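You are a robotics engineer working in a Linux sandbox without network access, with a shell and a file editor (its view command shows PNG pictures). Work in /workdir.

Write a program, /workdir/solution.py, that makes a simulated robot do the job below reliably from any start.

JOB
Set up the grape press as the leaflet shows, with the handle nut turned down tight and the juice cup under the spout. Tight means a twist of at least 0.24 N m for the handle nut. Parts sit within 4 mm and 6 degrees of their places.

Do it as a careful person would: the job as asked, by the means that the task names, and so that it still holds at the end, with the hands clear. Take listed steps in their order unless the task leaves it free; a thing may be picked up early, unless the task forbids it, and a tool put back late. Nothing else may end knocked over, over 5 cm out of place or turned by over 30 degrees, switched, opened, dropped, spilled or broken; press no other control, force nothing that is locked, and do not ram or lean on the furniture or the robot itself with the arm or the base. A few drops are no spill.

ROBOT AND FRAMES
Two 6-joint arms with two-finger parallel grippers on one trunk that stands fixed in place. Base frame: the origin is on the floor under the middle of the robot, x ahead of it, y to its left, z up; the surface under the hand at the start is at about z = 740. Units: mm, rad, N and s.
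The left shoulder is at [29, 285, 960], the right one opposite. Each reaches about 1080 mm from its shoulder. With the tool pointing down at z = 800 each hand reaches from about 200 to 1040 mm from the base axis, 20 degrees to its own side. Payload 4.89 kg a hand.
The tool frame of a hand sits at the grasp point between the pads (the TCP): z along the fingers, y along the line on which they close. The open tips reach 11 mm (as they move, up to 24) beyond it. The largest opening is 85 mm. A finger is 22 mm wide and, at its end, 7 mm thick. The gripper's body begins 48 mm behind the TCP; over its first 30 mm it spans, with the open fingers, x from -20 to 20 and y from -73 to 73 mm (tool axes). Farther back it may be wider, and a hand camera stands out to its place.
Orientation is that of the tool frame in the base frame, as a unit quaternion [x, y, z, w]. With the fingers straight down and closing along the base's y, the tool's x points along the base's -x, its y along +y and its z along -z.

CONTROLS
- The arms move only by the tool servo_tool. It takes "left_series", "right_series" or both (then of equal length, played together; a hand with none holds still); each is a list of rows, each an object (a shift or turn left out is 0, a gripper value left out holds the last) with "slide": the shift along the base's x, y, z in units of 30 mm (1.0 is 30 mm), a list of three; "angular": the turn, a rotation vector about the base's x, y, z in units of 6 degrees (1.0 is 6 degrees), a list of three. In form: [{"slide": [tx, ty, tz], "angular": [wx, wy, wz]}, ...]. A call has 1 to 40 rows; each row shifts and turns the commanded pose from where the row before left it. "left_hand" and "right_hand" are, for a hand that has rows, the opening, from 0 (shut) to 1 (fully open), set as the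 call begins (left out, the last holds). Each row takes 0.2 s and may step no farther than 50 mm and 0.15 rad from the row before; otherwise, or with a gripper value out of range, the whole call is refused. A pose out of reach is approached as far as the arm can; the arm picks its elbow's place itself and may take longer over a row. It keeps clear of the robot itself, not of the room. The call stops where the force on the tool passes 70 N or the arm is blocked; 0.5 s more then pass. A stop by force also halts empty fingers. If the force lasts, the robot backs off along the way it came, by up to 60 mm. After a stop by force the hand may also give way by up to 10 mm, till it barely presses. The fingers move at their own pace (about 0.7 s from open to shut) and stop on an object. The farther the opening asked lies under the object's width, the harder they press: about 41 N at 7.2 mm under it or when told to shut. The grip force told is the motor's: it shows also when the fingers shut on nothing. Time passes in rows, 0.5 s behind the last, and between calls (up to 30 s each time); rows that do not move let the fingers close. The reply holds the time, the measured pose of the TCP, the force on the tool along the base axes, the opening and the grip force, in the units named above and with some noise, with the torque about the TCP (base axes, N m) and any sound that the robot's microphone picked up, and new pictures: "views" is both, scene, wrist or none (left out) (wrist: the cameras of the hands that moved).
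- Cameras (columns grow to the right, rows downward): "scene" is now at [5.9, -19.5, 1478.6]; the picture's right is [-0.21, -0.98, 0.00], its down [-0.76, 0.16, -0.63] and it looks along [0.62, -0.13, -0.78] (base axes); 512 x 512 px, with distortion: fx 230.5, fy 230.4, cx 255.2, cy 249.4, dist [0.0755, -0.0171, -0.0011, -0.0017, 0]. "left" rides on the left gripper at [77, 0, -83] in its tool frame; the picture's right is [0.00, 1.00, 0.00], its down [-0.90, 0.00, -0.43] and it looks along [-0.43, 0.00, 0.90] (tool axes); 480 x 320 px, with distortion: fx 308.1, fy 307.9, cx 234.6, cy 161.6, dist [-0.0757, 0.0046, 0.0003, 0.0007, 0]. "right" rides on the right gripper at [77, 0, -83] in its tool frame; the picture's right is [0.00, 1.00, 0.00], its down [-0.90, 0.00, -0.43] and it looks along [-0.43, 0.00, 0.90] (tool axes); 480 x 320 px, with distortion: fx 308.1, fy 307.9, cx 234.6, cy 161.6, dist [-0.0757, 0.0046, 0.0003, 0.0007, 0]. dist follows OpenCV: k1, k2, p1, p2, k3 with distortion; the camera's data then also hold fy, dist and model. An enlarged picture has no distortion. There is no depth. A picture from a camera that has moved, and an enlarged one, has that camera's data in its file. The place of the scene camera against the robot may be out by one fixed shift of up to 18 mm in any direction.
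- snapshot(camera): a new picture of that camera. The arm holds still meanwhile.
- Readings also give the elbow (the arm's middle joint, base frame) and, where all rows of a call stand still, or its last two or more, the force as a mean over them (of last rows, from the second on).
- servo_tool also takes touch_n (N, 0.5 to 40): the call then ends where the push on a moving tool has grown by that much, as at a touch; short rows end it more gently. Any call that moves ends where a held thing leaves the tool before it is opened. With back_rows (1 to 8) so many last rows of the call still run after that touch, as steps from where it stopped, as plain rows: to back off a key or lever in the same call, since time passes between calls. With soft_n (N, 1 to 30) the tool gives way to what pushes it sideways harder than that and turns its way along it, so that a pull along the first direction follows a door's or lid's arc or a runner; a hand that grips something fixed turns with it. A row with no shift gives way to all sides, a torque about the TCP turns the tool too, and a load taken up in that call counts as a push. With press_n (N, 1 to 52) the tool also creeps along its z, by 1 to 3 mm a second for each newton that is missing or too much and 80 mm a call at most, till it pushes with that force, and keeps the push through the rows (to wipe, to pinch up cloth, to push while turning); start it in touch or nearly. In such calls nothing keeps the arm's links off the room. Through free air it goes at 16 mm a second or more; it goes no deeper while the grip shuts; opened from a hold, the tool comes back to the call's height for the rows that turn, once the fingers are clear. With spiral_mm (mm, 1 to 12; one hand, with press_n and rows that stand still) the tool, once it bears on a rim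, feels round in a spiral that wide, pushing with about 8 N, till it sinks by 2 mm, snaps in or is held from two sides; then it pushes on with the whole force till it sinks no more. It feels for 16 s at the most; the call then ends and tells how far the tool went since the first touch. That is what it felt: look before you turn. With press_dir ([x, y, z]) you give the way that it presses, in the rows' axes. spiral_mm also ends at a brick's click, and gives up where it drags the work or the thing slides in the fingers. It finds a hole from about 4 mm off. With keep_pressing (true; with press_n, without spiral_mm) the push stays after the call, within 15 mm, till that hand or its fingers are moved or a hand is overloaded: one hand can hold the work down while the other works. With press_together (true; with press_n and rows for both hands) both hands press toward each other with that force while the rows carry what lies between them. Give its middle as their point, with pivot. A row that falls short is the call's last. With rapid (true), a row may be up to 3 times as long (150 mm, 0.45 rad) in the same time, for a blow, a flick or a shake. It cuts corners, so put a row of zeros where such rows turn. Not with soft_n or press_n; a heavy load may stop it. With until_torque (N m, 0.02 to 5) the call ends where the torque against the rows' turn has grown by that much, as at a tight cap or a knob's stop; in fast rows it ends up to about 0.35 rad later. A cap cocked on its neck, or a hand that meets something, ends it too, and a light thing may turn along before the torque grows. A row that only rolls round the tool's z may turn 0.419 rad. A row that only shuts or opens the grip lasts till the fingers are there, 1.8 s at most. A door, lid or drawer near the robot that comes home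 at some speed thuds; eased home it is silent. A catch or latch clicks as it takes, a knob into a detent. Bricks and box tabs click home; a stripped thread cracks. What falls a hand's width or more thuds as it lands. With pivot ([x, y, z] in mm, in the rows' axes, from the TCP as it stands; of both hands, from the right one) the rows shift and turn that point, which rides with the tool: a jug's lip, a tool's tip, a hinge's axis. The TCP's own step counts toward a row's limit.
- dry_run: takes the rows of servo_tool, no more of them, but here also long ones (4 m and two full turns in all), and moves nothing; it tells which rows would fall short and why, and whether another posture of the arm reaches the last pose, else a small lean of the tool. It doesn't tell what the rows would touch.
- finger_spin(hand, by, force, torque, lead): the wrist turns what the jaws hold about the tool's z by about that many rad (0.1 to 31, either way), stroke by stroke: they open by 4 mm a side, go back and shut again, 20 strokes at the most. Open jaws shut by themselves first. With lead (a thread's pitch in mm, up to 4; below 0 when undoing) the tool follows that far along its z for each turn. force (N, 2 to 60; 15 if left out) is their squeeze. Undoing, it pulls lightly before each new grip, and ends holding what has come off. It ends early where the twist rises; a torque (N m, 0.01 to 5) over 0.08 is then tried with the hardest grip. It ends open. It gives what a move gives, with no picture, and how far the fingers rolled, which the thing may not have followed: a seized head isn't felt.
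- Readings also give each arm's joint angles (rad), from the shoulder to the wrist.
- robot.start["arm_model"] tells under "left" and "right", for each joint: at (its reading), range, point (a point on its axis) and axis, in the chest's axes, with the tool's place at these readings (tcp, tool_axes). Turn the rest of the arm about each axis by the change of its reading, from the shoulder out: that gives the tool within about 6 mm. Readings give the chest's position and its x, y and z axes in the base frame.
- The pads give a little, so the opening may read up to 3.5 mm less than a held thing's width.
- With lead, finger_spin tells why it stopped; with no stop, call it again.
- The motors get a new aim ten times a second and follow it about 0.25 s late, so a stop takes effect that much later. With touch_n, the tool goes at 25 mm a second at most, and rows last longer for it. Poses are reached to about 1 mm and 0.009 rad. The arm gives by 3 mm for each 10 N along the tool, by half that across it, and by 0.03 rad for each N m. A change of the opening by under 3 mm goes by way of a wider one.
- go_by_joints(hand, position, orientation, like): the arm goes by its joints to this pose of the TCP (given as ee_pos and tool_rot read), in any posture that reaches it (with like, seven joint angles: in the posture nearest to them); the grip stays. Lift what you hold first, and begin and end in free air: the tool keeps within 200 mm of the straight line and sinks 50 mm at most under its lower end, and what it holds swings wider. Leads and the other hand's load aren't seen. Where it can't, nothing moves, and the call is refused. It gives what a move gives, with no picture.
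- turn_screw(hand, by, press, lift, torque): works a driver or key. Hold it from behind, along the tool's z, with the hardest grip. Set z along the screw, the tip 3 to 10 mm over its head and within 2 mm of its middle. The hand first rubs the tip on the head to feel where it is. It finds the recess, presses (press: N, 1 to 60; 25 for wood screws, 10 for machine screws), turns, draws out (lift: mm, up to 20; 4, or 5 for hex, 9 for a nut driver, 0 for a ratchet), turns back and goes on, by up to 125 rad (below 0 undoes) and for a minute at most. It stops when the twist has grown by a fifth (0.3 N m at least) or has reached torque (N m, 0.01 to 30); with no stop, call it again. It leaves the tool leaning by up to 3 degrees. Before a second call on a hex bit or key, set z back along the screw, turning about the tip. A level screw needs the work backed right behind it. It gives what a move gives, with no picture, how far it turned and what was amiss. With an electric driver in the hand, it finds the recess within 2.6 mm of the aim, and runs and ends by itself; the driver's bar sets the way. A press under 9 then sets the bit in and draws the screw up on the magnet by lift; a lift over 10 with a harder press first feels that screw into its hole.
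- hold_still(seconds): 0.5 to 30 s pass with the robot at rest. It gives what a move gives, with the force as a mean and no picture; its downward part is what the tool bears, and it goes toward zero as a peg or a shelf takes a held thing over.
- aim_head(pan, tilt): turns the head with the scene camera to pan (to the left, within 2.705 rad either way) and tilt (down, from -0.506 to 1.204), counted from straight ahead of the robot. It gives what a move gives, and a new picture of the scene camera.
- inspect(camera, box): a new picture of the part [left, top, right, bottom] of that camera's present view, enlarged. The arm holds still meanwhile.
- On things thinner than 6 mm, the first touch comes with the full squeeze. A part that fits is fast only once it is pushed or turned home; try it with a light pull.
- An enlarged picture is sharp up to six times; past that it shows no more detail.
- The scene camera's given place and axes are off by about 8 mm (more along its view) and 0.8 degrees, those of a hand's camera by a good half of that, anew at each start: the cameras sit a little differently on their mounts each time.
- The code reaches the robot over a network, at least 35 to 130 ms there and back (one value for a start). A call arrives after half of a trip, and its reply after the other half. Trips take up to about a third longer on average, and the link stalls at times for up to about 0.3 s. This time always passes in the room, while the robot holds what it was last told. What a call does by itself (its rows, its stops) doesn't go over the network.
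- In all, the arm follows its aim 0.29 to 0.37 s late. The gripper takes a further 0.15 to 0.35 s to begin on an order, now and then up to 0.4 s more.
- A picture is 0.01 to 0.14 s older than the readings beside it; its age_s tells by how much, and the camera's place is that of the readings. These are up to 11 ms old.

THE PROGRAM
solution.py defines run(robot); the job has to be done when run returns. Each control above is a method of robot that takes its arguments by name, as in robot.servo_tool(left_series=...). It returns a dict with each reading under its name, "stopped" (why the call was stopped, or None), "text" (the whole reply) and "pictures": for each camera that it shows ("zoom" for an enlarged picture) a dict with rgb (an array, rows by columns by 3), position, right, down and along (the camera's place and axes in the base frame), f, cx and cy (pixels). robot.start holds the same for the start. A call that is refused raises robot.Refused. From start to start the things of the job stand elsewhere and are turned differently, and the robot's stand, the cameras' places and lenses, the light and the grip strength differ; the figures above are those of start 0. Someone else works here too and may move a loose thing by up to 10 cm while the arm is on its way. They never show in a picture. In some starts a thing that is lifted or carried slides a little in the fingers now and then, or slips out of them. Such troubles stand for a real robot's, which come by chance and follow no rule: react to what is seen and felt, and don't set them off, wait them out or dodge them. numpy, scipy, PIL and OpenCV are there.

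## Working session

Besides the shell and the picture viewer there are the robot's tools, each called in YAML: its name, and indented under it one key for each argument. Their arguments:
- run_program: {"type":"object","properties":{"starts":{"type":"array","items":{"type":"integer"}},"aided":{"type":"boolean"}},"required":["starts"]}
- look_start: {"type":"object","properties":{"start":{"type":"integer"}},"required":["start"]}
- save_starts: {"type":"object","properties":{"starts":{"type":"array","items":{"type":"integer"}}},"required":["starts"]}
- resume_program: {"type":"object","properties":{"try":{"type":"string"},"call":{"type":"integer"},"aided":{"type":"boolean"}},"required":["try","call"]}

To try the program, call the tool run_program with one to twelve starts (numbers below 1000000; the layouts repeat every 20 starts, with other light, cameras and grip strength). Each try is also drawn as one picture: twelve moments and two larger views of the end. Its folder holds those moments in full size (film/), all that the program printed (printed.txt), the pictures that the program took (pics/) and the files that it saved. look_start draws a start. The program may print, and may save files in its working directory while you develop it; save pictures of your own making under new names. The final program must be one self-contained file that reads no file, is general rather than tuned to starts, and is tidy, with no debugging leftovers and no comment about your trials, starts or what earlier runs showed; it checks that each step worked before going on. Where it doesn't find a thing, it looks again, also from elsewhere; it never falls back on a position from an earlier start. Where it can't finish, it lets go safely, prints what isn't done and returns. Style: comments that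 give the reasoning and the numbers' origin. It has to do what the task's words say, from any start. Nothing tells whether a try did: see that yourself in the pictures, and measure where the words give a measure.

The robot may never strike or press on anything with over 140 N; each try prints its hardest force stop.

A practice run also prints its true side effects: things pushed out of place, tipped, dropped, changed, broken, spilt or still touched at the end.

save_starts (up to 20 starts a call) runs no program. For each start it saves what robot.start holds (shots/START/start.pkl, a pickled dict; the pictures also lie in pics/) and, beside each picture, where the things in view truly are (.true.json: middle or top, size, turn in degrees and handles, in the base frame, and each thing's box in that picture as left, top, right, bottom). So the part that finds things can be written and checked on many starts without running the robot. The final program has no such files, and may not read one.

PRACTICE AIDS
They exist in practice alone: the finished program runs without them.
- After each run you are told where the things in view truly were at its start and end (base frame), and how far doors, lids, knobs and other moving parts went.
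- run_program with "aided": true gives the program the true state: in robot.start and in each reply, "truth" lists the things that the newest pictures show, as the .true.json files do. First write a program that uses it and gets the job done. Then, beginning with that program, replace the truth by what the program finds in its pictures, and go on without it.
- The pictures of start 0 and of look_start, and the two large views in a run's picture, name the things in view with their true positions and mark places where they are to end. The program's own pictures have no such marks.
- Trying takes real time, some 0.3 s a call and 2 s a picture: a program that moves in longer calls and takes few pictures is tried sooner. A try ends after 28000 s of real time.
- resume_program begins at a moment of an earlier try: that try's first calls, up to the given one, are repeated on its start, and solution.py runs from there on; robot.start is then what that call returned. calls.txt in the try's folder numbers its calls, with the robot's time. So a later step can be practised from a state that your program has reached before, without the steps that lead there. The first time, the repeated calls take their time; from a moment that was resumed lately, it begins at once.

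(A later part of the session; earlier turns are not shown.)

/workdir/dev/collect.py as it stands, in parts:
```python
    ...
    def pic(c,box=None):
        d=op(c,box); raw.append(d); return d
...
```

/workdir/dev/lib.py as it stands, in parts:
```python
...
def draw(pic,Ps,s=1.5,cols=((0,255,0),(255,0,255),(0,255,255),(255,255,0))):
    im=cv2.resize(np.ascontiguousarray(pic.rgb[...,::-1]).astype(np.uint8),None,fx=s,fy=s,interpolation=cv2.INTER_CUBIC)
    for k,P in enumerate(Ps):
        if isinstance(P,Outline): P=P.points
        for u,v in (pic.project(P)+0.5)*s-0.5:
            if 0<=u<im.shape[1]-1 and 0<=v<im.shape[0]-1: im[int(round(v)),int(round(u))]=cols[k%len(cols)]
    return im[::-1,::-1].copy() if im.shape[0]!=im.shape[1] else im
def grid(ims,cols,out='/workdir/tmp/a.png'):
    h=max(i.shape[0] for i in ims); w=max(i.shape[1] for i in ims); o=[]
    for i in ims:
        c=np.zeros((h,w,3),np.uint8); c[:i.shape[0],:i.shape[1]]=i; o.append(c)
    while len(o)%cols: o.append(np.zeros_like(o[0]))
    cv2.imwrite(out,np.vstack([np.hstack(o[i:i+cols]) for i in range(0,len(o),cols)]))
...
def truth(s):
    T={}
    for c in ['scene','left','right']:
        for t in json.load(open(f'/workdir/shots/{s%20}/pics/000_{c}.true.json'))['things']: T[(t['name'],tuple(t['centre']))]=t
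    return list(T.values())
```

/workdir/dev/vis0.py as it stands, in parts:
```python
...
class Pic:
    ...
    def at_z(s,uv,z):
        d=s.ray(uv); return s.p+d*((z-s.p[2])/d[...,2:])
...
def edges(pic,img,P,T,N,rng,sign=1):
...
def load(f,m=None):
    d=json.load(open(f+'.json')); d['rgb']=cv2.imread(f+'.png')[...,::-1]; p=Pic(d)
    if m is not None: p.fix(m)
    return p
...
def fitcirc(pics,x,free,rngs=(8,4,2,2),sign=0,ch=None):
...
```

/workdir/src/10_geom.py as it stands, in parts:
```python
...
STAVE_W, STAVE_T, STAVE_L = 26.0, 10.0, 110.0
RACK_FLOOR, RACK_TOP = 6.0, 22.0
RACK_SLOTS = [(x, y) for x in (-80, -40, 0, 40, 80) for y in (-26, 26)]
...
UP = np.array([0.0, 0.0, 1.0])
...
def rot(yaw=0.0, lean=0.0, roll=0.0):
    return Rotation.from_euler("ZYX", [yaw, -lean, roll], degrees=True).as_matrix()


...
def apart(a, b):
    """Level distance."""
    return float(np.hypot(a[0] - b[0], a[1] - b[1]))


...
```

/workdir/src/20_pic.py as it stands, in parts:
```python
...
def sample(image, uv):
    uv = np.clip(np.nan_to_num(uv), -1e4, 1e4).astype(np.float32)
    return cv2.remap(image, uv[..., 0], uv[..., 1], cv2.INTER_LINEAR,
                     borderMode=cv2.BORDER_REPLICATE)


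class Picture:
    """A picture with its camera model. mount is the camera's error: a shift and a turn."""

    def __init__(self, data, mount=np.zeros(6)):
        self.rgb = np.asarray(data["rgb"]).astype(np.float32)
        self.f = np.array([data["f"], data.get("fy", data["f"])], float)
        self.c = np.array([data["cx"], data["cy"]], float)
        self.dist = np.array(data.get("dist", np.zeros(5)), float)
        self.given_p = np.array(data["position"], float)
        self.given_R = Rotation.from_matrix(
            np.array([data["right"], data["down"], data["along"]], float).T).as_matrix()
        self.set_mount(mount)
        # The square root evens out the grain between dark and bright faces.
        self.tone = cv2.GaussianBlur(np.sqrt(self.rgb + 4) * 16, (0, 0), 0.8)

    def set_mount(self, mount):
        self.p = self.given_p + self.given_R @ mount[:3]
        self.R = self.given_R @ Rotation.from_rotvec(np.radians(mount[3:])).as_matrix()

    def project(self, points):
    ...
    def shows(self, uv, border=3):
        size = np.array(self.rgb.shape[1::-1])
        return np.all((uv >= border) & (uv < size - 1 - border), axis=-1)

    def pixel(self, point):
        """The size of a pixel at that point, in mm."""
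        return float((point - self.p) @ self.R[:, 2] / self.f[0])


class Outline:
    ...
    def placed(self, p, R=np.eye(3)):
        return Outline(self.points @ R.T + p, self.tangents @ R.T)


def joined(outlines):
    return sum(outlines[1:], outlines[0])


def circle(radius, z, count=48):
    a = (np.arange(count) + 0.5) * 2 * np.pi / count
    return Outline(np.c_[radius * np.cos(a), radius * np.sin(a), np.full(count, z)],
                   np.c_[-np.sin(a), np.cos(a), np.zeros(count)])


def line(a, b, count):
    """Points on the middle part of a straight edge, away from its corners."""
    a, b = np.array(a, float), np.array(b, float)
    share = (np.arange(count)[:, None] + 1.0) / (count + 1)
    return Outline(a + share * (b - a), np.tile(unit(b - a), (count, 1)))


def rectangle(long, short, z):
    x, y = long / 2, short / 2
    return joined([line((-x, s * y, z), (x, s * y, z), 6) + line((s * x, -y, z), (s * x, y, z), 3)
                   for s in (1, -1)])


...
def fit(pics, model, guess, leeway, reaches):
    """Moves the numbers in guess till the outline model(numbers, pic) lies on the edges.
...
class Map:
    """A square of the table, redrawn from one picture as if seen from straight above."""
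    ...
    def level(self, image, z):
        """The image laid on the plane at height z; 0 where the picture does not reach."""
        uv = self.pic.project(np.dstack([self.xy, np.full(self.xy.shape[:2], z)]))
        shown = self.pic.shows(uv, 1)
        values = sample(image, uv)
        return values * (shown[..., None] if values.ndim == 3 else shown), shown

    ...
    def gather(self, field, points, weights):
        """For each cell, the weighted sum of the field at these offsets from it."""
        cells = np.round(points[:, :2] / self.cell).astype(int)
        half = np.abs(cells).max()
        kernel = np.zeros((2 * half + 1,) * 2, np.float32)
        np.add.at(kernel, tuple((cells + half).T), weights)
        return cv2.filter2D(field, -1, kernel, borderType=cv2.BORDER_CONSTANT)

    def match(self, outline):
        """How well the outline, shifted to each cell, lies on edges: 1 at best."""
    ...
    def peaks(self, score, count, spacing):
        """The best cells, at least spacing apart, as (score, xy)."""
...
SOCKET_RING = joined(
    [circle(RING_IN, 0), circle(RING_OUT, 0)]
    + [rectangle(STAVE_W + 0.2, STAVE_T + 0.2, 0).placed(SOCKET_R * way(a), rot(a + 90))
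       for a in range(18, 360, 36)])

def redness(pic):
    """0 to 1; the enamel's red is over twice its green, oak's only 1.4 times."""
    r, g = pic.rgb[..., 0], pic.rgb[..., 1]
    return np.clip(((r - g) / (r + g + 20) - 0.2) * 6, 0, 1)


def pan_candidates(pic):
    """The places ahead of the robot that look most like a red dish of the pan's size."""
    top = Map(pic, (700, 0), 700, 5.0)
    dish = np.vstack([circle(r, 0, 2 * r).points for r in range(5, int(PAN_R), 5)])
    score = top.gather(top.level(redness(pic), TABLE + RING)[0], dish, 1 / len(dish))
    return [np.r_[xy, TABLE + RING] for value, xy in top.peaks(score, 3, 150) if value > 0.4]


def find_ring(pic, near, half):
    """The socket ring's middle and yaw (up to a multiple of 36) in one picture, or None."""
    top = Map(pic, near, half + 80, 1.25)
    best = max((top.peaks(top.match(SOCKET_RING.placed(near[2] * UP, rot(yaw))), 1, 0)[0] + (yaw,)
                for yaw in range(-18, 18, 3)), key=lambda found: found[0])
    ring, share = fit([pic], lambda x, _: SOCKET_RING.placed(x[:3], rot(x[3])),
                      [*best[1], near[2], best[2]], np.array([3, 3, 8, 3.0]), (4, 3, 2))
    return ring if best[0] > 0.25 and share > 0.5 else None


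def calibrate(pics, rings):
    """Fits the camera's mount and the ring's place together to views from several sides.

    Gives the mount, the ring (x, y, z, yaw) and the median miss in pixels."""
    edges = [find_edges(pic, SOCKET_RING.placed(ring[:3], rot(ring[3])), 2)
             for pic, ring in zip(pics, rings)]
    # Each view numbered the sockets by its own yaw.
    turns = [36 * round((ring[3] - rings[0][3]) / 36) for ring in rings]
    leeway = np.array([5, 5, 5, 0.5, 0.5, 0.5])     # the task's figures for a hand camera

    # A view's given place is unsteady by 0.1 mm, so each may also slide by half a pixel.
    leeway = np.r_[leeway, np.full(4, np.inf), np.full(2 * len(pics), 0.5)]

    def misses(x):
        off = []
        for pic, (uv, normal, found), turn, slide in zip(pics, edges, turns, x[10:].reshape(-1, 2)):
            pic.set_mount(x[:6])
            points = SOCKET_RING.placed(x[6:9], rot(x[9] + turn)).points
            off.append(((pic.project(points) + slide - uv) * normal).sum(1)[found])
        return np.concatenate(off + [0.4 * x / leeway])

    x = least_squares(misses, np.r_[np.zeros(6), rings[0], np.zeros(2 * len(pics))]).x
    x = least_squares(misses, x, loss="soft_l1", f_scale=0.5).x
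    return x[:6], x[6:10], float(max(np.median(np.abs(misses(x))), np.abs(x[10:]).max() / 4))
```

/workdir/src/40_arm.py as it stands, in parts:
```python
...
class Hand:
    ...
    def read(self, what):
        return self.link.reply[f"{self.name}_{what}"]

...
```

run_program:
  starts: [1,2,3,7,10,15,16,17]

```text
start 1: the program ran to its end; ended at 60 s after 36 calls; force stops 0; side effects: none; picture: runs/009_start1/film.png
truly, at the start (base frame, mm): strainer disc middle [604.0, 145.0, 752.0], turned -153.0 degrees; pressing plate middle [658.0, -289.0, 771.0], turned -162.0 degrees; oak spacer middle [597.0, 33.0, 755.0], turned 86.0 degrees; oak spacer middle [591.0, -61.0, 755.0], turned -63.0 degrees; thrust washer middle [536.0, -143.0, 744.0], turned -21.0 degrees; oak stave middle [708.0, 114.0, 801.0], turned -170.0 degrees; oak stave middle [748.0, 121.0, 801.0], turned -170.0 degrees; oak stave middle [787.0, 128.0, 801.0], turned -170.0 degrees; oak stave middle [826.0, 135.0, 801.0], turned -170.0 degrees; oak stave middle [866.0, 141.0, 801.0], turned -170.0 degrees; oak stave middle [717.0, 63.0, 801.0], turned -170.0 degrees; oak stave middle [756.0, 70.0, 801.0], turned -170.0 degrees; oak stave middle [796.0, 77.0, 801.0], turned -170.0 degrees; oak stave middle [835.0, 83.0, 801.0], turned -170.0 degrees; oak stave middle [875.0, 90.0, 801.0], turned -170.0 degrees; basket hoop middle [812.0, -323.0, 751.0], turned 88.0 degrees
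truly, at the end (base frame, mm): strainer disc middle [604.0, 145.0, 752.0], turned -153.0 degrees; pressing plate middle [658.0, -289.0, 771.0], turned -162.0 degrees; oak spacer middle [597.0, 33.0, 755.0], turned 86.0 degrees; oak spacer middle [591.0, -61.0, 755.0], turned -63.0 degrees; thrust washer middle [536.0, -143.0, 744.0], turned -21.0 degrees; oak stave middle [708.0, 114.0, 801.0], turned -170.0 degrees; oak stave middle [748.0, 121.0, 801.0], turned -170.0 degrees; oak stave middle [787.0, 128.0, 801.0], turned -170.0 degrees; oak stave middle [826.0, 135.0, 801.0], turned -170.0 degrees; oak stave middle [866.0, 141.0, 801.0], turned -170.0 degrees; oak stave middle [717.0, 63.0, 801.0], turned -170.0 degrees; oak stave middle [756.0, 70.0, 801.0], turned -170.0 degrees; oak stave middle [796.0, 77.0, 801.0], turned -170.0 degrees; oak stave middle [835.0, 83.0, 801.0], turned -170.0 degrees; oak stave middle [875.0, 90.0, 801.0], turned -170.0 degrees; basket hoop middle [812.0, -323.0, 751.0], turned 88.0 degrees
5 [779.41 -89.88 820.92  -0.06] 0.19
5 [779.9  -89.18 819.99  -0.02] 0.16

start 2: the program ran to its end; ended at 59 s after 36 calls; force stops 0; side effects: none; picture: runs/009_start2/film.png
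truly, at the start (base frame, mm): strainer disc middle [637.0, 72.0, 752.0], turned 80.0 degrees; pressing plate middle [714.0, -305.0, 771.0], turned 94.0 degrees; oak spacer middle [832.0, 212.0, 755.0], turned -140.0 degrees; oak spacer middle [617.0, -34.0, 755.0], turned 75.0 degrees; thrust washer middle [628.0, -352.0, 744.0], turned 4.0 degrees; oak stave middle [743.0, 141.0, 801.0], turned 178.0 degrees; oak stave middle [782.0, 139.0, 801.0], turned 178.0 degrees; oak stave middle [822.0, 137.0, 801.0], turned 178.0 degrees; oak stave middle [862.0, 136.0, 801.0], turned 178.0 degrees; oak stave middle [902.0, 134.0, 801.0], turned 178.0 degrees; oak stave middle [740.0, 89.0, 801.0], turned 178.0 degrees; oak stave middle [780.0, 87.0, 801.0], turned 178.0 degrees; oak stave middle [820.0, 85.0, 801.0], turned 178.0 degrees; oak stave middle [860.0, 84.0, 801.0], turned 178.0 degrees; oak stave middle [900.0, 82.0, 801.0], turned 178.0 degrees; basket hoop middle [884.0, -286.0, 751.0], turned 82.0 degrees
truly, at the end (base frame, mm): strainer disc middle [637.0, 72.0, 752.0], turned 80.0 degrees; pressing plate middle [714.0, -305.0, 771.0], turned 94.0 degrees; oak spacer middle [832.0, 212.0, 755.0], turned -140.0 degrees; oak spacer middle [617.0, -34.0, 755.0], turned 75.0 degrees; thrust washer middle [628.0, -352.0, 744.0], turned 4.0 degrees; oak stave middle [743.0, 141.0, 801.0], turned 178.0 degrees; oak stave middle [782.0, 139.0, 801.0], turned 178.0 degrees; oak stave middle [822.0, 137.0, 801.0], turned 178.0 degrees; oak stave middle [862.0, 136.0, 801.0], turned 178.0 degrees; oak stave middle [902.0, 134.0, 801.0], turned 178.0 degrees; oak stave middle [740.0, 89.0, 801.0], turned 178.0 degrees; oak stave middle [780.0, 87.0, 801.0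], turned 178.0 degrees; oak stave middle [820.0, 85.0, 801.0], turned 178.0 degrees; oak stave middle [860.0, 84.0, 801.0], turned 178.0 degrees; oak stave middle [900.0, 82.0, 801.0], turned 178.0 degrees; basket hoop middle [884.0, -286.0, 751.0], turned 82.0 degrees
5 [830.4  -90.29 820.24   0.15] 0.29
5 [829.55 -89.77 820.17   0.25] 0.12

start 3: the program ran to its end; ended at 58 s after 36 calls; force stops 0; side effects: none; picture: runs/009_start3/film.png
truly, at the start (base frame, mm): strainer disc middle [469.0, 17.0, 752.0], turned -142.0 degrees; pressing plate middle [540.0, -433.0, 771.0], turned -92.0 degrees; oak spacer middle [707.0, 98.0, 755.0], turned 153.0 degrees; oak spacer middle [454.0, -136.0, 755.0], turned 25.0 degrees; thrust washer middle [454.0, -228.0, 744.0], turned 125.0 degrees; oak stave middle [613.0, 1.0, 801.0], turned -174.0 degrees; oak stave middle [653.0, 6.0, 801.0], turned -174.0 degrees; oak stave middle [692.0, 10.0, 801.0], turned -174.0 degrees; oak stave middle [732.0, 14.0, 801.0], turned -174.0 degrees; oak stave middle [772.0, 19.0, 801.0], turned -174.0 degrees; oak stave middle [618.0, -50.0, 801.0], turned -174.0 degrees; oak stave middle [658.0, -46.0, 801.0], turned -174.0 degrees; oak stave middle [698.0, -42.0, 801.0], turned -174.0 degrees; oak stave middle [738.0, -37.0, 801.0], turned -174.0 degrees; oak stave middle [778.0, -33.0, 801.0], turned -174.0 degrees; basket hoop middle [706.0, -421.0, 751.0], turned 87.0 degrees
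truly, at the end (base frame, mm): strainer disc middle [469.0, 17.0, 752.0], turned -142.0 degrees; pressing plate middle [540.0, -433.0, 771.0], turned -92.0 degrees; oak spacer middle [707.0, 98.0, 755.0], turned 153.0 degrees; oak spacer middle [454.0, -136.0, 755.0], turned 25.0 degrees; thrust washer middle [454.0, -228.0, 744.0], turned 125.0 degrees; oak stave middle [613.0, 1.0, 801.0], turned -174.0 degrees; oak stave middle [653.0, 6.0, 801.0], turned -174.0 degrees; oak stave middle [692.0, 10.0, 801.0], turned -174.0 degrees; oak stave middle [732.0, 14.0, 801.0], turned -174.0 degrees; oak stave middle [772.0, 19.0, 801.0], turned -174.0 degrees; oak stave middle [618.0, -50.0, 801.0], turned -174.0 degrees; oak stave middle [658.0, -46.0, 801.0], turned -174.0 degrees; oak stave middle [698.0, -42.0, 801.0], turned -174.0 degrees; oak stave middle [738.0, -37.0, 801.0], turned -174.0 degrees; oak stave middle [778.0, -33.0, 801.0], turned -174.0 degrees; basket hoop middle [706.0, -421.0, 751.0], turned 87.0 degrees
4 [ 680.92 -189.47  820.44   -0.07] 0.3
5 [ 680.72 -190.71  819.45    0.03] 0.28

start 7: the program ran to its end; ended at 59 s after 36 calls; force stops 0; side effects: none; picture: runs/009_start7/film.png
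truly, at the start (base frame, mm): strainer disc middle [590.0, 104.0, 752.0], turned 77.0 degrees; pressing plate middle [659.0, -381.0, 771.0], turned 98.0 degrees; oak spacer middle [611.0, -64.0, 755.0], turned 96.0 degrees; oak spacer middle [542.0, -77.0, 755.0], turned -91.0 degrees; thrust washer middle [598.0, -193.0, 744.0], turned 112.0 degrees; oak stave middle [702.0, 125.0, 801.0], turned -163.0 degrees; oak stave middle [740.0, 136.0, 801.0], turned -163.0 degrees; oak stave middle [778.0, 148.0, 801.0], turned -163.0 degrees; oak stave middle [816.0, 159.0, 801.0], turned -163.0 degrees; oak stave middle [855.0, 171.0, 801.0], turned -163.0 degrees; oak stave middle [716.0, 75.0, 801.0], turned -163.0 degrees; oak stave middle [755.0, 86.0, 801.0], turned -163.0 degrees; oak stave middle [793.0, 98.0, 801.0], turned -163.0 degrees; oak stave middle [831.0, 109.0, 801.0], turned -163.0 degrees; oak stave middle [870.0, 121.0, 801.0], turned -163.0 degrees; basket hoop middle [845.0, -355.0, 751.0], turned 92.0 degrees
truly, at the end (base frame, mm): strainer disc middle [590.0, 104.0, 752.0], turned 77.0 degrees; pressing plate middle [659.0, -381.0, 771.0], turned 98.0 degrees; oak spacer middle [611.0, -64.0, 755.0], turned 96.0 degrees; oak spacer middle [542.0, -77.0, 755.0], turned -91.0 degrees; thrust washer middle [598.0, -193.0, 744.0], turned 112.0 degrees; oak stave middle [702.0, 125.0, 801.0], turned -163.0 degrees; oak stave middle [740.0, 136.0, 801.0], turned -163.0 degrees; oak stave middle [778.0, 148.0, 801.0], turned -163.0 degrees; oak stave middle [816.0, 159.0, 801.0], turned -163.0 degrees; oak stave middle [855.0, 171.0, 801.0], turned -163.0 degrees; oak stave middle [716.0, 75.0, 801.0], turned -163.0 degrees; oak stave middle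 [755.0, 86.0, 801.0], turned -163.0 degrees; oak stave middle [793.0, 98.0, 801.0], turned -163.0 degrees; oak stave middle [831.0, 109.0, 801.0], turned -163.0 degrees; oak stave middle [870.0, 121.0, 801.0], turned -163.0 degrees; basket hoop middle [845.0, -355.0, 751.0], turned 92.0 degrees
5 [ 780.39 -140.8   820.7    -0.  ] 0.37
5 [ 779.5  -140.27  819.9    -0.09] 0.26

start 10: the program ran to its end; ended at 61 s after 36 calls; force stops 0; side effects: none; picture: runs/009_start10/film.png
truly, at the start (base frame, mm): strainer disc middle [598.0, 152.0, 752.0], turned -101.0 degrees; pressing plate middle [648.0, -320.0, 771.0], turned 175.0 degrees; oak spacer middle [865.0, 245.0, 755.0], turned 120.0 degrees; oak spacer middle [614.0, -58.0, 755.0], turned 90.0 degrees; thrust washer middle [538.0, -355.0, 744.0], turned 117.0 degrees; oak stave middle [695.0, 151.0, 801.0], turned -180.0 degrees; oak stave middle [735.0, 151.0, 801.0], turned -180.0 degrees; oak stave middle [775.0, 151.0, 801.0], turned -180.0 degrees; oak stave middle [815.0, 151.0, 801.0], turned -180.0 degrees; oak stave middle [855.0, 151.0, 801.0], turned -180.0 degrees; oak stave middle [695.0, 99.0, 801.0], turned -180.0 degrees; oak stave middle [735.0, 99.0, 801.0], turned -180.0 degrees; oak stave middle [775.0, 99.0, 801.0], turned -180.0 degrees; oak stave middle [815.0, 99.0, 801.0], turned -180.0 degrees; oak stave middle [855.0, 99.0, 801.0], turned -180.0 degrees; basket hoop middle [804.0, -371.0, 751.0], turned 175.0 degrees
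truly, at the end (base frame, mm): strainer disc middle [598.0, 152.0, 752.0], turned -101.0 degrees; pressing plate middle [648.0, -320.0, 771.0], turned 175.0 degrees; oak spacer middle [865.0, 245.0, 755.0], turned 120.0 degrees; oak spacer middle [614.0, -58.0, 755.0], turned 90.0 degrees; thrust washer middle [538.0, -355.0, 744.0], turned 117.0 degrees; oak stave middle [695.0, 151.0, 801.0], turned -180.0 degrees; oak stave middle [735.0, 151.0, 801.0], turned -180.0 degrees; oak stave middle [775.0, 151.0, 801.0], turned -180.0 degrees; oak stave middle [815.0, 151.0, 801.0], turned -180.0 degrees; oak stave middle [855.0, 151.0, 801.0], turned -180.0 degrees; oak stave middle [695.0, 99.0, 801.0], turned -180.0 degrees; oak stave middle [735.0, 99.0, 801.0], turned -180.0 degrees; oak stave middle [775.0, 99.0, 801.0], turned -180.0 degrees; oak stave middle [815.0, 99.0, 801.0], turned -180.0 degrees; oak stave middle [855.0, 99.0, 801.0], turned -180.0 degrees; basket hoop middle [804.0, -371.0, 751.0], turned 175.0 degrees
2 [779.66 -88.16 828.83   0.44] 0.17
5 [780.39 -89.95 820.     0.02] 0.25

start 15: the program ran to its end; ended at 59 s after 36 calls; force stops 0; side effects: none; picture: runs/009_start15/film.png
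truly, at the start (base frame, mm): strainer disc middle [453.0, 158.0, 752.0], turned 91.0 degrees; pressing plate middle [477.0, -335.0, 771.0], turned 104.0 degrees; oak spacer middle [430.0, 53.0, 755.0], turned 103.0 degrees; oak spacer middle [510.0, 50.0, 755.0], turned 100.0 degrees; thrust washer middle [423.0, -116.0, 744.0], turned -75.0 degrees; oak stave middle [568.0, 173.0, 801.0], turned -173.0 degrees; oak stave middle [607.0, 178.0, 801.0], turned -173.0 degrees; oak stave middle [647.0, 183.0, 801.0], turned -173.0 degrees; oak stave middle [687.0, 188.0, 801.0], turned -173.0 degrees; oak stave middle [726.0, 193.0, 801.0], turned -173.0 degrees; oak stave middle [574.0, 121.0, 801.0], turned -173.0 degrees; oak stave middle [614.0, 126.0, 801.0], turned -173.0 degrees; oak stave middle [654.0, 131.0, 801.0], turned -173.0 degrees; oak stave middle [693.0, 136.0, 801.0], turned -173.0 degrees; oak stave middle [733.0, 141.0, 801.0], turned -173.0 degrees; basket hoop middle [679.0, -301.0, 751.0], turned 74.0 degrees
truly, at the end (base frame, mm): strainer disc middle [453.0, 158.0, 752.0], turned 91.0 degrees; pressing plate middle [477.0, -335.0, 771.0], turned 104.0 degrees; oak spacer middle [430.0, 53.0, 755.0], turned 103.0 degrees; oak spacer middle [510.0, 50.0, 755.0], turned 100.0 degrees; thrust washer middle [423.0, -116.0, 744.0], turned -75.0 degrees; oak stave middle [568.0, 173.0, 801.0], turned -173.0 degrees; oak stave middle [607.0, 178.0, 801.0], turned -173.0 degrees; oak stave middle [647.0, 183.0, 801.0], turned -173.0 degrees; oak stave middle [687.0, 188.0, 801.0], turned -173.0 degrees; oak stave middle [726.0, 193.0, 801.0], turned -173.0 degrees; oak stave middle [574.0, 121.0, 801.0], turned -173.0 degrees; oak stave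 middle [614.0, 126.0, 801.0], turned -173.0 degrees; oak stave middle [654.0, 131.0, 801.0], turned -173.0 degrees; oak stave middle [693.0, 136.0, 801.0], turned -173.0 degrees; oak stave middle [733.0, 141.0, 801.0], turned -173.0 degrees; basket hoop middle [679.0, -301.0, 751.0], turned 74.0 degrees
5 [629.46 -89.5  820.79   0.04] 0.21
5 [630.53 -89.52 820.15  -0.04] 0.18

start 16: the program ran to its end; ended at 57 s after 36 calls; force stops 0; side effects: none; picture: runs/009_start16/film.png
truly, at the start (base frame, mm): strainer disc middle [464.0, 103.0, 752.0], turned -12.0 degrees; pressing plate middle [563.0, -356.0, 771.0], turned 92.0 degrees; oak spacer middle [460.0, 2.0, 755.0], turned 95.0 degrees; oak spacer middle [442.0, -107.0, 755.0], turned 64.0 degrees; thrust washer middle [518.0, -105.0, 744.0], turned -86.0 degrees; oak stave middle [627.0, 172.0, 801.0], turned 144.0 degrees; oak stave middle [660.0, 149.0, 801.0], turned 144.0 degrees; oak stave middle [692.0, 125.0, 801.0], turned 144.0 degrees; oak stave middle [724.0, 101.0, 801.0], turned 144.0 degrees; oak stave middle [757.0, 78.0, 801.0], turned 144.0 degrees; oak stave middle [597.0, 130.0, 801.0], turned 144.0 degrees; oak stave middle [629.0, 107.0, 801.0], turned 144.0 degrees; oak stave middle [661.0, 83.0, 801.0], turned 144.0 degrees; oak stave middle [694.0, 59.0, 801.0], turned 144.0 degrees; oak stave middle [726.0, 36.0, 801.0], turned 144.0 degrees; basket hoop middle [720.0, -353.0, 751.0], turned 91.0 degrees
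truly, at the end (base frame, mm): strainer disc middle [464.0, 103.0, 752.0], turned -12.0 degrees; pressing plate middle [563.0, -356.0, 771.0], turned 92.0 degrees; oak spacer middle [460.0, 2.0, 755.0], turned 95.0 degrees; oak spacer middle [442.0, -107.0, 755.0], turned 64.0 degrees; thrust washer middle [518.0, -105.0, 744.0], turned -86.0 degrees; oak stave middle [627.0, 172.0, 801.0], turned 144.0 degrees; oak stave middle [660.0, 149.0, 801.0], turned 144.0 degrees; oak stave middle [692.0, 125.0, 801.0], turned 144.0 degrees; oak stave middle [724.0, 101.0, 801.0], turned 144.0 degrees; oak stave middle [757.0, 78.0, 801.0], turned 144.0 degrees; oak stave middle [597.0, 130.0, 801.0], turned 144.0 degrees; oak stave middle [629.0, 107.0, 801.0], turned 144.0 degrees; oak stave middle [661.0, 83.0, 801.0], turned 144.0 degrees; oak stave middle [694.0, 59.0, 801.0], turned 144.0 degrees; oak stave middle [726.0, 36.0, 801.0], turned 144.0 degrees; basket hoop middle [720.0, -353.0, 751.0], turned 91.0 degrees
5 [ 679.54 -140.18  820.88   -0.01] 0.17
5 [ 679.57 -139.43  820.6     0.01] 0.23

start 17: the program ran to its end; ended at 62 s after 36 calls; force stops 0; side effects: none; picture: runs/009_start17/film.png
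truly, at the start (base frame, mm): strainer disc middle [594.0, 261.0, 752.0], turned 41.0 degrees; pressing plate middle [647.0, -215.0, 771.0], turned 99.0 degrees; oak spacer middle [619.0, -23.0, 755.0], turned -89.0 degrees; oak spacer middle [591.0, 56.0, 755.0], turned 101.0 degrees; thrust washer middle [611.0, 139.0, 744.0], turned -129.0 degrees; oak stave middle [719.0, 290.0, 801.0], turned 167.0 degrees; oak stave middle [758.0, 281.0, 801.0], turned 167.0 degrees; oak stave middle [797.0, 272.0, 801.0], turned 167.0 degrees; oak stave middle [836.0, 264.0, 801.0], turned 167.0 degrees; oak stave middle [875.0, 255.0, 801.0], turned 167.0 degrees; oak stave middle [708.0, 239.0, 801.0], turned 167.0 degrees; oak stave middle [747.0, 230.0, 801.0], turned 167.0 degrees; oak stave middle [786.0, 222.0, 801.0], turned 167.0 degrees; oak stave middle [825.0, 213.0, 801.0], turned 167.0 degrees; oak stave middle [864.0, 204.0, 801.0], turned 167.0 degrees; basket hoop middle [822.0, -183.0, 751.0], turned 98.0 degrees
truly, at the end (base frame, mm): strainer disc middle [594.0, 261.0, 752.0], turned 41.0 degrees; pressing plate middle [647.0, -215.0, 771.0], turned 99.0 degrees; oak spacer middle [619.0, -23.0, 755.0], turned -89.0 degrees; oak spacer middle [591.0, 56.0, 755.0], turned 101.0 degrees; thrust washer middle [611.0, 139.0, 744.0], turned -129.0 degrees; oak stave middle [719.0, 290.0, 801.0], turned 167.0 degrees; oak stave middle [758.0, 281.0, 801.0], turned 167.0 degrees; oak stave middle [797.0, 272.0, 801.0], turned 167.0 degrees; oak stave middle [836.0, 264.0, 801.0], turned 167.0 degrees; oak stave middle [875.0, 255.0, 801.0], turned 167.0 degrees; oak stave middle [708.0, 239.0, 801.0], turned 167.0 degrees; oak stave middle [747.0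, 230.0, 801.0], turned 167.0 degrees; oak stave middle [786.0, 222.0, 801.0], turned 167.0 degrees; oak stave middle [825.0, 213.0, 801.0], turned 167.0 degrees; oak stave middle [864.0, 204.0, 801.0], turned 167.0 degrees; basket hoop middle [822.0, -183.0, 751.0], turned 98.0 degrees
5 [780.17   9.46 821.11  -0.04] 0.3
5 [779.81  10.06 820.5    0.05] 0.29
```

```bash
cd /workdir; cat > tmp/f5.py <<'E'
exec(open('/workdir/dev/lib.py').read())
log=pickle.load(open(f'runs/009_start10/log.pkl','rb'))
ims=[]
for d in log['right']['cal']:
    p=Picture(d); o=[]
    for z in (805,820,828,835):
        top=Map(p,(780,-90),100,1.25); b=max((top.peaks(top.match(SOCKET_RING.placed(z*UP,rot(y))),1,0)[0]+(y,) for y in range(-18,18,3)),key=lambda f:f[0])
        r,sh=fit([p],lambda x,_:SOCKET_RING.placed(x[:3],rot(x[3])),[*b[1],z,b[2]],np.array([3,3,8,3.]),(4,3,2)); o.append(f'{b[0]:.2f} {sh:.2f} {r.round(1)}')
    print(*o,sep=' | ')
for s in (2,7,16):
    log=pickle.load(open(f'runs/009_start{s}/log.pkl','rb'))
    ims+=[draw(Picture(d),[],0.6) for h in ('left','right') for d in log[h]['survey']]
grid(ims,5)
E
python3 tmp/f5.py
```

```text
0.41 0.33 [793.3 -89.7 805.4  -0.2] | 0.64 0.97 [783.8 -94.7 831.4   0.3] | 0.85 0.97 [783.8 -94.7 831.4   0.3] | 0.87 0.97 [783.7 -94.7 831.4   0.3]
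0.34 0.15 [792.1 -89.9 805.6 -18.2] | 0.49 0.26 [784.8 -81.3 821.8  -0.3] | 0.86 0.92 [786.  -92.5 831.4   0.3] | 0.87 0.92 [786.  -92.5 831.4   0.3]
0.31 0.21 [806.4 -86.1 804.2   0.6] | 0.40 0.22 [788.1 -90.8 821.7   0.4] | 0.80 0.76 [777.1 -96.4 831.    0.3] | 0.81 0.75 [777.1 -96.4 831.    0.4]
0.35 0.24 [ 786.5 -104.4  805.3    3.1] | 0.51 0.26 [776.9 -97.2 823.1  -0.5] | 0.87 0.88 [773.8 -91.7 831.8   0.3] | 0.87 0.88 [773.8 -91.8 831.7   0.3]
0.49 0.31 [788.7 -98.1 804.3  -3.6] | 0.69 0.96 [781.6 -95.6 831.3   0.3] | 0.90 0.96 [781.6 -95.6 831.3   0.3] | 0.91 0.96 [781.6 -95.6 831.3   0.3]
```

View /workdir/tmp/a.png

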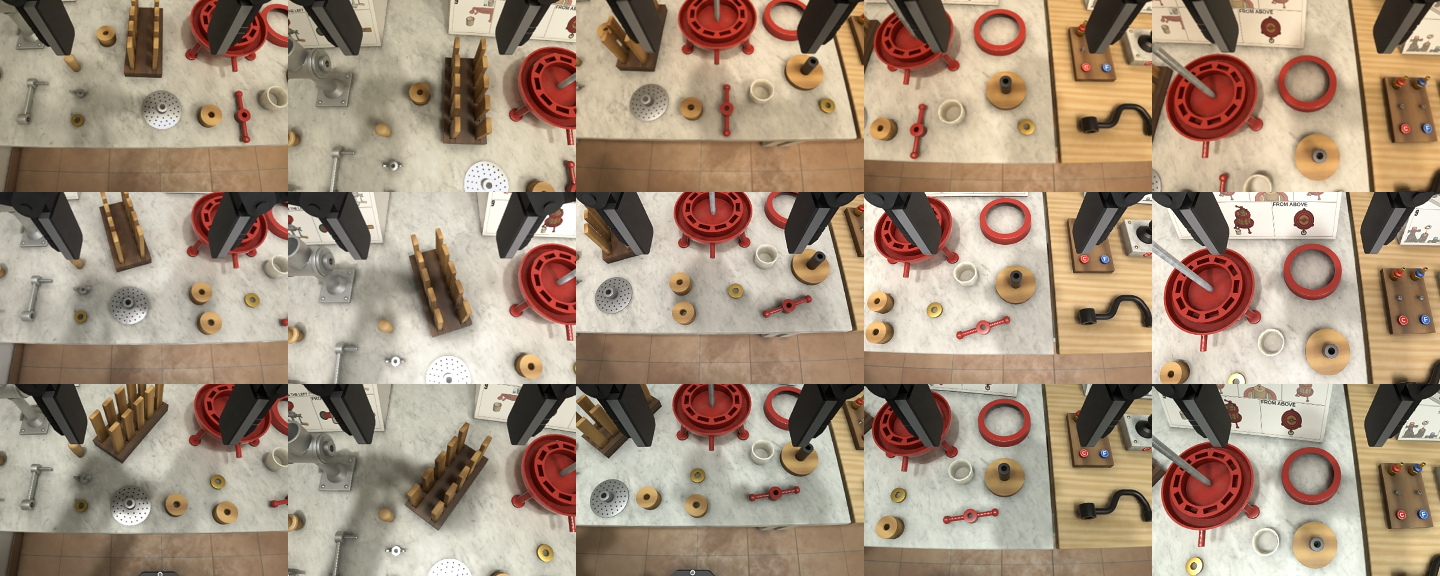

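```bash
cd /workdir; python3 - <<'E'
f='src/20_pic.py'; s=open(f).read()
a=s.index("def find_ring"); b=s.index("def calibrate")
s=s[:a]+'''def find_ring(pic, near, half):
    """The socket ring's middle and yaw (up to a multiple of 36) in one picture, or None."""
    top = Map(pic, near, half + 80, 1.25)
    # An uncalibrated camera may see the ring some 15 mm too high or too low.
    for z in near[2] + np.array([0, 8, -8, 16, -16]):
        score, xy, yaw = max((top.peaks(top.match(SOCKET_RING.placed(z * UP, rot(yaw))), 1, 0)[0]
                              + (yaw,) for yaw in range(-18, 18, 3)), key=lambda found: found[0])
        ring, share = fit([pic], lambda x, _: SOCKET_RING.placed(x[:3], rot(x[3])),
                          [*xy, z, yaw], np.array([3, 3, 8, 3.0]), (4, 3, 2))
        if score > 0.4 and share > 0.6:
            return ring
    return None


'''+s[b:]
open(f,'w').write(s)
E
cat >> dev/lib.py <<'E'
def surveys():
    for d in sorted(glob.glob('/workdir/runs/00[89]_start*')):
        s=int(d.split('start')[1]); log=pickle.load(open(d+'/log.pkl','rb')); pics=[]
        for h in ('left','right'):
            g=log[h]; m=g['mount']
            if s in (5,8,10):
                ps=[Picture(x) for x in g['cal']]; near=np.r_[log['left']['ring'][:2],820]; rs=[find_ring(p,near,20) for p in ps]
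                m=calibrate(ps,rs)[0]
            pics+=[Picture(x,m) for x in g['survey']]
        yield s,log['left']['ring'],pics
E
cat > tmp/f6.py <<'E'
exec(open('/workdir/dev/lib.py').read())
S=list(surveys()); pickle.dump(S,open('tmp/surv.pkl','wb'))
pro={'strainer disc':(30,3),'pressing plate':(35,16),'oak spacer':(16,30),'thrust washer':(13,8),'oak stave':(2,110),'basket hoop':(60,23)}
st={k:[] for k in pro}; st['table']=[]
for s,ring,pics in S:
    for p in pics:
        L=np.log(p.rgb+8); a=L[...,0]-L[...,1]; b=L[...,1]-L[...,2]
        ok=(np.abs(a)<0.15)&(np.abs(b)<0.25)&(L[...,1]>np.median(L[...,1])); ref=np.array([np.median(a[ok]),np.median(b[ok]),np.median(L[...,1][ok])]); st['table'].append(ref)
        F=np.dstack([a,b,L[...,1]]).astype(np.float32)
        for t in truth(s):
            r,z=pro[t['name']]; uv=p.project(circle(r,z).points+[*t['centre'][:2],t['foot_top_z'][0]])
            if p.shows(uv).all() and uv[:,1].max()<205: st[t['name']].append(np.median(sample(F,uv[None])[0],0)-ref)
for k,v in st.items(): print(k,len(v),*np.percentile(v,[0,5,50,95,100],axis=0).T)
E
python3 tmp/f6.py
```

```text
strainer disc 21 [-0.02 -0.01 -0.01  0.01  0.06] [-0.03 -0.03 -0.02  0.01  0.06] [-0.75 -0.61 -0.5  -0.28  0.22]
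pressing plate 20 [0.18 0.18 0.2  0.22 0.22] [0.29 0.29 0.34 0.36 0.36] [-0.53 -0.47 -0.34 -0.22 -0.2 ]
oak spacer 51 [0.19 0.2  0.21 0.24 0.26] [0.29 0.31 0.35 0.38 0.41] [-0.71 -0.47 -0.27 -0.17 -0.14]
thrust washer 31 [-0.05  0.04  0.16  0.18  0.18] [0.18 0.46 0.58 0.6  0.6 ] [-0.63 -0.56 -0.34  0.11  0.27]
oak stave 56 [0.19 0.2  0.24 0.26 0.26] [0.32 0.33 0.36 0.39 0.4 ] [-0.93 -0.73 -0.44 -0.18 -0.08]Traceback (most recent call last):
  File "/workdir/tmp/f6.py", line 13, in <module>
    for k,v in st.items(): print(k,len(v),*np.percentile(v,[0,5,50,95,100],axis=0).T)
                                           ~~~~~~~~~~~~~^^^^^^^^^^^^^^^^^^^^^^^^^^
    return _quantile_unchecked(
        a, q, axis, out, overwrite_input, method, keepdims, weights)
    return _ureduce(a,
                    func=_quantile_ureduce_func,
    ...<5 lines>...
                    overwrite_input=overwrite_input,
                    method=method)
    r = func(a, **kwargs)
    result = _quantile(arr,
                       quantiles=q,
    ...<2 lines>...
                       out=out,
                       weights=wgt)
    slices_having_nans = np.isnan(arr[-1, ...])
                                  ~~~^^^^^^^^^
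IndexError: index -1 is out of bounds for axis 0 with size 0
```

```bash
cd /workdir; cat > tmp/f7.py <<'E'
exec(open('/workdir/dev/lib.py').read())
S=pickle.load(open('tmp/surv.pkl','rb'))
ims=[]
for s,ring,pics in S[:6]:
    sv=[t for t in truth(s) if t['name']=='oak stave']; c=np.mean([t['centre'] for t in sv],0); yaw=sv[0]['yaw']
    def M(x,p):
        o=joined([line((-x[3]/2,k*x[4]/2,x[5]),(x[3]/2,k*x[4]/2,x[5]),20)+line((k*x[3]/2,-x[4]/2,x[5]),(k*x[3]/2,x[4]/2,x[5]),10) for k in (1,-1)])
        return o.placed([x[0],x[1],740.3],rot(x[2]))
    x,sh=fit(pics[:2],M,[c[0],c[1],yaw,205,80,22],np.array([.05,.05,.05,10,10,.1]),(6,4,2,2)); print(s,x,sh)
    if len(ims)<2: ims.append(draw(pics[1],[M(x,0)],2.5)[100:700,400:1100])
    # the neighbouring kit's washer
grid(ims,2)
E
python3 tmp/f7.py
cat > tmp/f8.py <<'E'
import sys; sys.path.insert(0,'dev'); from vis0 import *
L=pickle.load(open('runs/005_start0/log.pkl','rb')); P=[Pic(list(e['z'].values())[0]) for e in L]
def rot(u,v,s=1): return np.array([479-(u%(480*s))/s,319-(v%(320*s))/s])
x=fitcirc(P[:2],[*tri([(P[0],rot(229,147)),(P[1],rot(709,122))])[0][:2],12.5,764],[1,1,1,1]); print('hub',x); 
print('bore',fitcirc(P[:2],[*x[0][:2],7,x[0][3]],[0,0,1,0],(3,2,2)))
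print('disc',fitcirc(P[:2],[*x[0][:2],47,x[0][3]-21],[1,1,1,1]))
for a,b,c in (((1122,228),(268,604),(625,580)),((1264,247),(343,520),(793,597))): print('rack corner',tri([(P[3],rot(*b)),(P[4],rot(*c))]))
print(tri([(P[3],rot(268,634)),(P[4],rot(631,609))]), P[3].at_z(rot(34,483),762))
E
python3 tmp/f8.py
```

```text
5 [819.16 170.81 168.01 203.72  92.83  25.97] 0.75
8 [ 844.9   157.37 -168.59  204.81   93.34   22.05] 0.6583333333333333
1 [ 791.34  102.17 -170.26  205.84   91.95   21.99] 0.7416666666666667
10 [ 775.    124.58 -179.96  204.57   91.78   22.07] 0.7333333333333333
15 [ 648.91  156.94 -172.96  207.56   91.72   22.03] 0.7456140350877193
16 [674.3  104.29 144.   203.69  90.44  25.77] 0.7833333333333333
hub (array([541.4 , 152.39,  11.64, 764.19]), np.float64(0.22), 133)
bore (array([541.4 , 152.39,   6.37, 764.19]), np.float64(0.54), 115)
disc (array([541.33, 152.54,  45.81, 743.38]), np.float64(0.23), 126)
rack corner (array([654.17, 229.63, 766.48]), [np.float64(2.0), np.float64(1.9)])
rack corner (array([645.46, 140.19, 763.8 ]), [np.float64(2.8), np.float64(3.3)])
(array([653.49, 228.66, 744.14]), [np.float64(3.0), np.float64(2.7)]) [859.14 203.73 762.  ]
```

View /workdir/tmp/a.png

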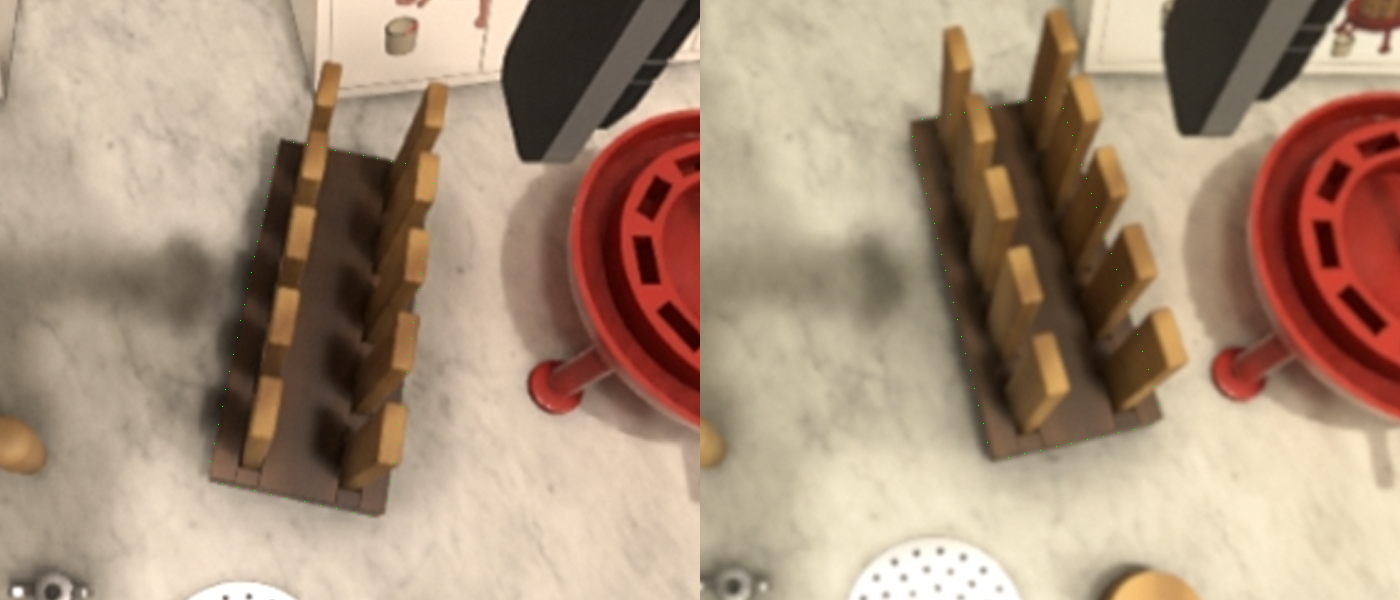

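```bash
cd /workdir; python3 - <<'E'
f='src/20_pic.py'; s=open(f).read()
s=s.replace('''    def set_mount(self, mount):''','''    def colour(self, name):
        """For each pixel, 0 to 1: how near its hue is to that colour's."""
        if self.hue is None:
            log = np.log(cv2.GaussianBlur(self.rgb, (0, 0), 0.8) + 8)
            hue = log[..., :2] - log[..., 1:]
            # All else here is warmer than the grey table, so the coolest pixels tell the cast.
            lit = hue[log[..., 1] > np.percentile(log[..., 1], 40)]
            warmth = lit.sum(1)
            self.hue = hue - np.median(lit[warmth <= np.percentile(warmth, 35)], axis=0)
        middle, spread = COLOURS[name]
        return np.exp(-0.5 * (((self.hue - middle) / spread) ** 4).sum(-1)).astype(np.float32)

    def share_of(self, name, points):
        """How much of these points shows that colour."""
        uv = self.project(points)
        return float((sample(self.colour(name), uv[None])[0] * self.shows(uv, 0)).mean())

    def set_mount(self, mount):''')
s=s.replace("        self.set_mount(mount)\n","        self.set_mount(mount)\n        self.hue = None\n",1)
s=s.replace('''class Picture:''','''# Hues as (log red/green, log green/blue) against the table, and how far they may stray.
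COLOURS = {"oak": ((0.23, 0.35), (0.11, 0.14)), "brass": ((0.10, 0.55), (0.20, 0.30)),
           "red": ((0.95, 0.05), (0.70, 0.22)), "steel": ((0.0, 0.0), (0.12, 0.10)),
           "cream": ((0.02, 0.10), (0.10, 0.13))}


class Picture:''')
a=s.index("def redness"); b=s.index("def pan_candidates"); s=s[:a]+s[b:]
s=s.replace("redness(pic)",'pic.colour("red")')
open(f,'w').write(s)
E
cat > src/30_parts.py <<'E'
# ---------------------------------------------------------------- the parts

class Kind:
    """What a part looks like. Its own frame lies in the middle of its underside.

    edges show from anywhere above, face points have its colour, tiers are the cylinders
    (radius, bottom, top) that it is made of, and period is its symmetry in yaw (0: round)."""

    def __init__(self, name, colour, edges, face, tiers, period=0):
        self.name, self.colour, self.edges, self.face = name, colour, edges, face.points
        self.tiers, self.period = tiers, period
        self.radius = float(np.hypot(*edges.points[:, :2].T).max())
        self.height = max(top for _, _, top in tiers)


def stave_tops(slots):
    return joined([rectangle(STAVE_W - 0.6, STAVE_T - 0.6, RACK_FLOOR + STAVE_L)
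                   .placed([x, y, 0]) for x, y in slots])


def rack_kind(slots):
    """The rack with staves in these slots; its base is 206 by 92."""
    base = joined([line((-103, 46 * s, RACK_TOP), (103, 46 * s, RACK_TOP), 16)
                   + line((103 * s, -46, RACK_TOP), (103 * s, 46, RACK_TOP), 8) for s in (1, -1)])
    top = RACK_FLOOR + STAVE_L
    face = joined([line((x - 13, y, top), (x + 13, y, top), 3) for x, y in slots])
    return Kind("stave rack", "oak", stave_tops(slots) + base, face, [(0, 0, top)], 180)


NUT_ARM = 54.3      # from the hub's middle to a ball's
STRAINER = Kind("strainer disc", "steel", circle(47, 3, 64) + circle(12, 24, 24) + circle(6.6, 24, 16),
                circle(32, 3), [(47, 0, 3), (12, 3, 24)])
PLATE = Kind("pressing plate", "oak", circle(47, 16, 64) + circle(13, 62, 24), circle(38, 16),
             [(47, 0, 16), (13, 16, 62)])
HOOP = Kind("basket hoop", "red", circle(52.5, 23, 72) + circle(68.7, 23, 72), circle(60, 23),
            [(72, 0, 23)])
SPACER = Kind("oak spacer", "oak", circle(23.9, 30) + circle(7.6, 30, 16), circle(16, 30),
              [(24, 0, 30)])
WASHER = Kind("thrust washer", "brass", circle(17.8, 8, 40) + circle(7.2, 8, 16), circle(13, 8),
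              [(18, 0, 8)])
CUP = Kind("juice cup", "cream", circle(26, 42) + circle(23.3, 42, 32), circle(24.6, 42),
           [(26, 0, 42)])
NUT = Kind("handle nut", "red",
           joined([circle(14.9, 22, 24), circle(6.2, 22, 12)]
                  + [line((18 * s, y, 11), (46 * s, y, 11), 6) for s in (1, -1) for y in (-5, 5)]
                  + [circle(8, 11, 12)[circle(8, 11, 12).points[:, 0] * s > -5].placed([NUT_ARM * s, 0, 0])
                     for s in (1, -1)]),
           line((-60, 0, 16), (-8, 0, 16), 8) + line((8, 0, 16), (60, 0, 16), 8), [(15, 0, 22)], 180)
RACK = rack_kind(RACK_SLOTS)


class Sighting:
    """A part seen at place (the middle of its underside), turned by yaw."""

    def __init__(self, kind, place, yaw, quality):
        self.kind, self.place, self.yaw, self.quality = kind, place, yaw, quality

    def outline(self):
        return self.kind.edges.placed(self.place, rot(self.yaw))


def refine(pics, kind, place, yaw):
    """Fits a part's place on its level. The quality is the share of its edges and colour seen."""
    size = pics[0].pixel(place)
    x, share = fit(pics, lambda x, _: kind.edges.placed([x[0], x[1], place[2]], rot(x[2])),
                   [place[0], place[1], yaw], np.array([2, 2, 2 if kind.period else 1e-3]),
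                   (max(2.0, 2 / size), max(2.0, 1 / size), 2))
    place = np.r_[x[:2], place[2]]
    colour = pics[0].share_of(kind.colour, kind.face @ rot(x[2]).T + place)
    return Sighting(kind, place, x[2], share * min(1.0, colour / 0.7))


def find(top, kind, level, count=3):
    """The best sightings of this kind on a map, standing at that height."""
    face, _ = top.level(top.pic.colour(kind.colour), level + kind.face[0, 2])
    # Between two yaws the outermost edge moves by two cells.
    turns = int(np.ceil(kind.period / np.degrees(2 * top.cell / kind.radius))) or 1
    best, best_yaw = np.zeros(face.shape), np.zeros(face.shape)
    for yaw in np.arange(turns) * kind.period / turns:
        R = rot(yaw)
        score = (np.maximum(top.match(kind.edges.placed(level * UP, R)), 0)
                 * top.gather(face, kind.face @ R.T, 1 / len(kind.face)))
        best_yaw[score > best] = yaw
        best = np.maximum(best, score)
    found = []
    for score, xy in top.peaks(best, count, kind.radius):
        if score > 0.2:
            yaw = best_yaw[np.all(top.xy == xy, axis=-1)][0]
            found.append(refine([top.pic], kind, np.r_[xy, level], yaw))
            found[-1].quality = np.sqrt(found[-1].quality * score)
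    return sorted(found, key=lambda sighting: -sighting.quality)


E
cat > tmp/f9.py <<'E'
exec(open('/workdir/dev/lib.py').read())
import time
S=pickle.load(open('tmp/surv.pkl','rb'))
for s,ring,pics in S:
    t0=time.time(); T=truth(s); sv=[t for t in T if t['name']=='oak stave']; T.append(dict(name='stave rack',centre=np.mean([t['centre'] for t in sv],0)))
    F={}
    for i,p in enumerate(pics):
        c=p.p+p.R[:,2]*(740-p.p[2])/p.R[2,2]; top=Map(p,c,330,1.5)
        for k in (STRAINER,PLATE,HOOP,SPACER,WASHER,CUP,NUT,RACK):
            for f in find(top,k,ring[2]-80):
                L=F.setdefault(k.name,[])
                for g in L:
                    if apart(g[0].place,f.place)<8: g.append(f); break
                else: L.append([f])
    o=[]
    for n,L in F.items():
        L.sort(key=lambda g:-max(f.quality for f in g)); txt=n.split()[-1]+':'
        for g in L[:4]:
            f=max(g,key=lambda f:f.quality); e=min([apart(t['centre'],f.place) for t in T if t['name']==n] or [-1])
            txt+=f' {f.quality:.2f}x{len(g)}'+(f'({e:.1f})' if 0<=e<5 else '?' if e<0 else '!')
        o.append(txt)
    print(s,' '.join(o),f'{time.time()-t0:.0f}s')
E
python3 tmp/f9.py
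```

```text
Traceback (most recent call last):
  File "/workdir/tmp/f9.py", line 10, in <module>
    for f in find(top,k,ring[2]-80):
             ~~~~^^^^^^^^^^^^^^^^^^
  File "/workdir/src/30_parts.py", line 75, in find
    face, _ = top.level(top.pic.colour(kind.colour), level + kind.face[0, 2])
                        ~~~~~~~~~~~~~~^^^^^^^^^^^^^
  File "/workdir/src/20_pic.py", line 33, in colour
    if self.hue is None:
       ^^^^^^^^
AttributeError: 'Picture' object has no attribute 'hue'
```

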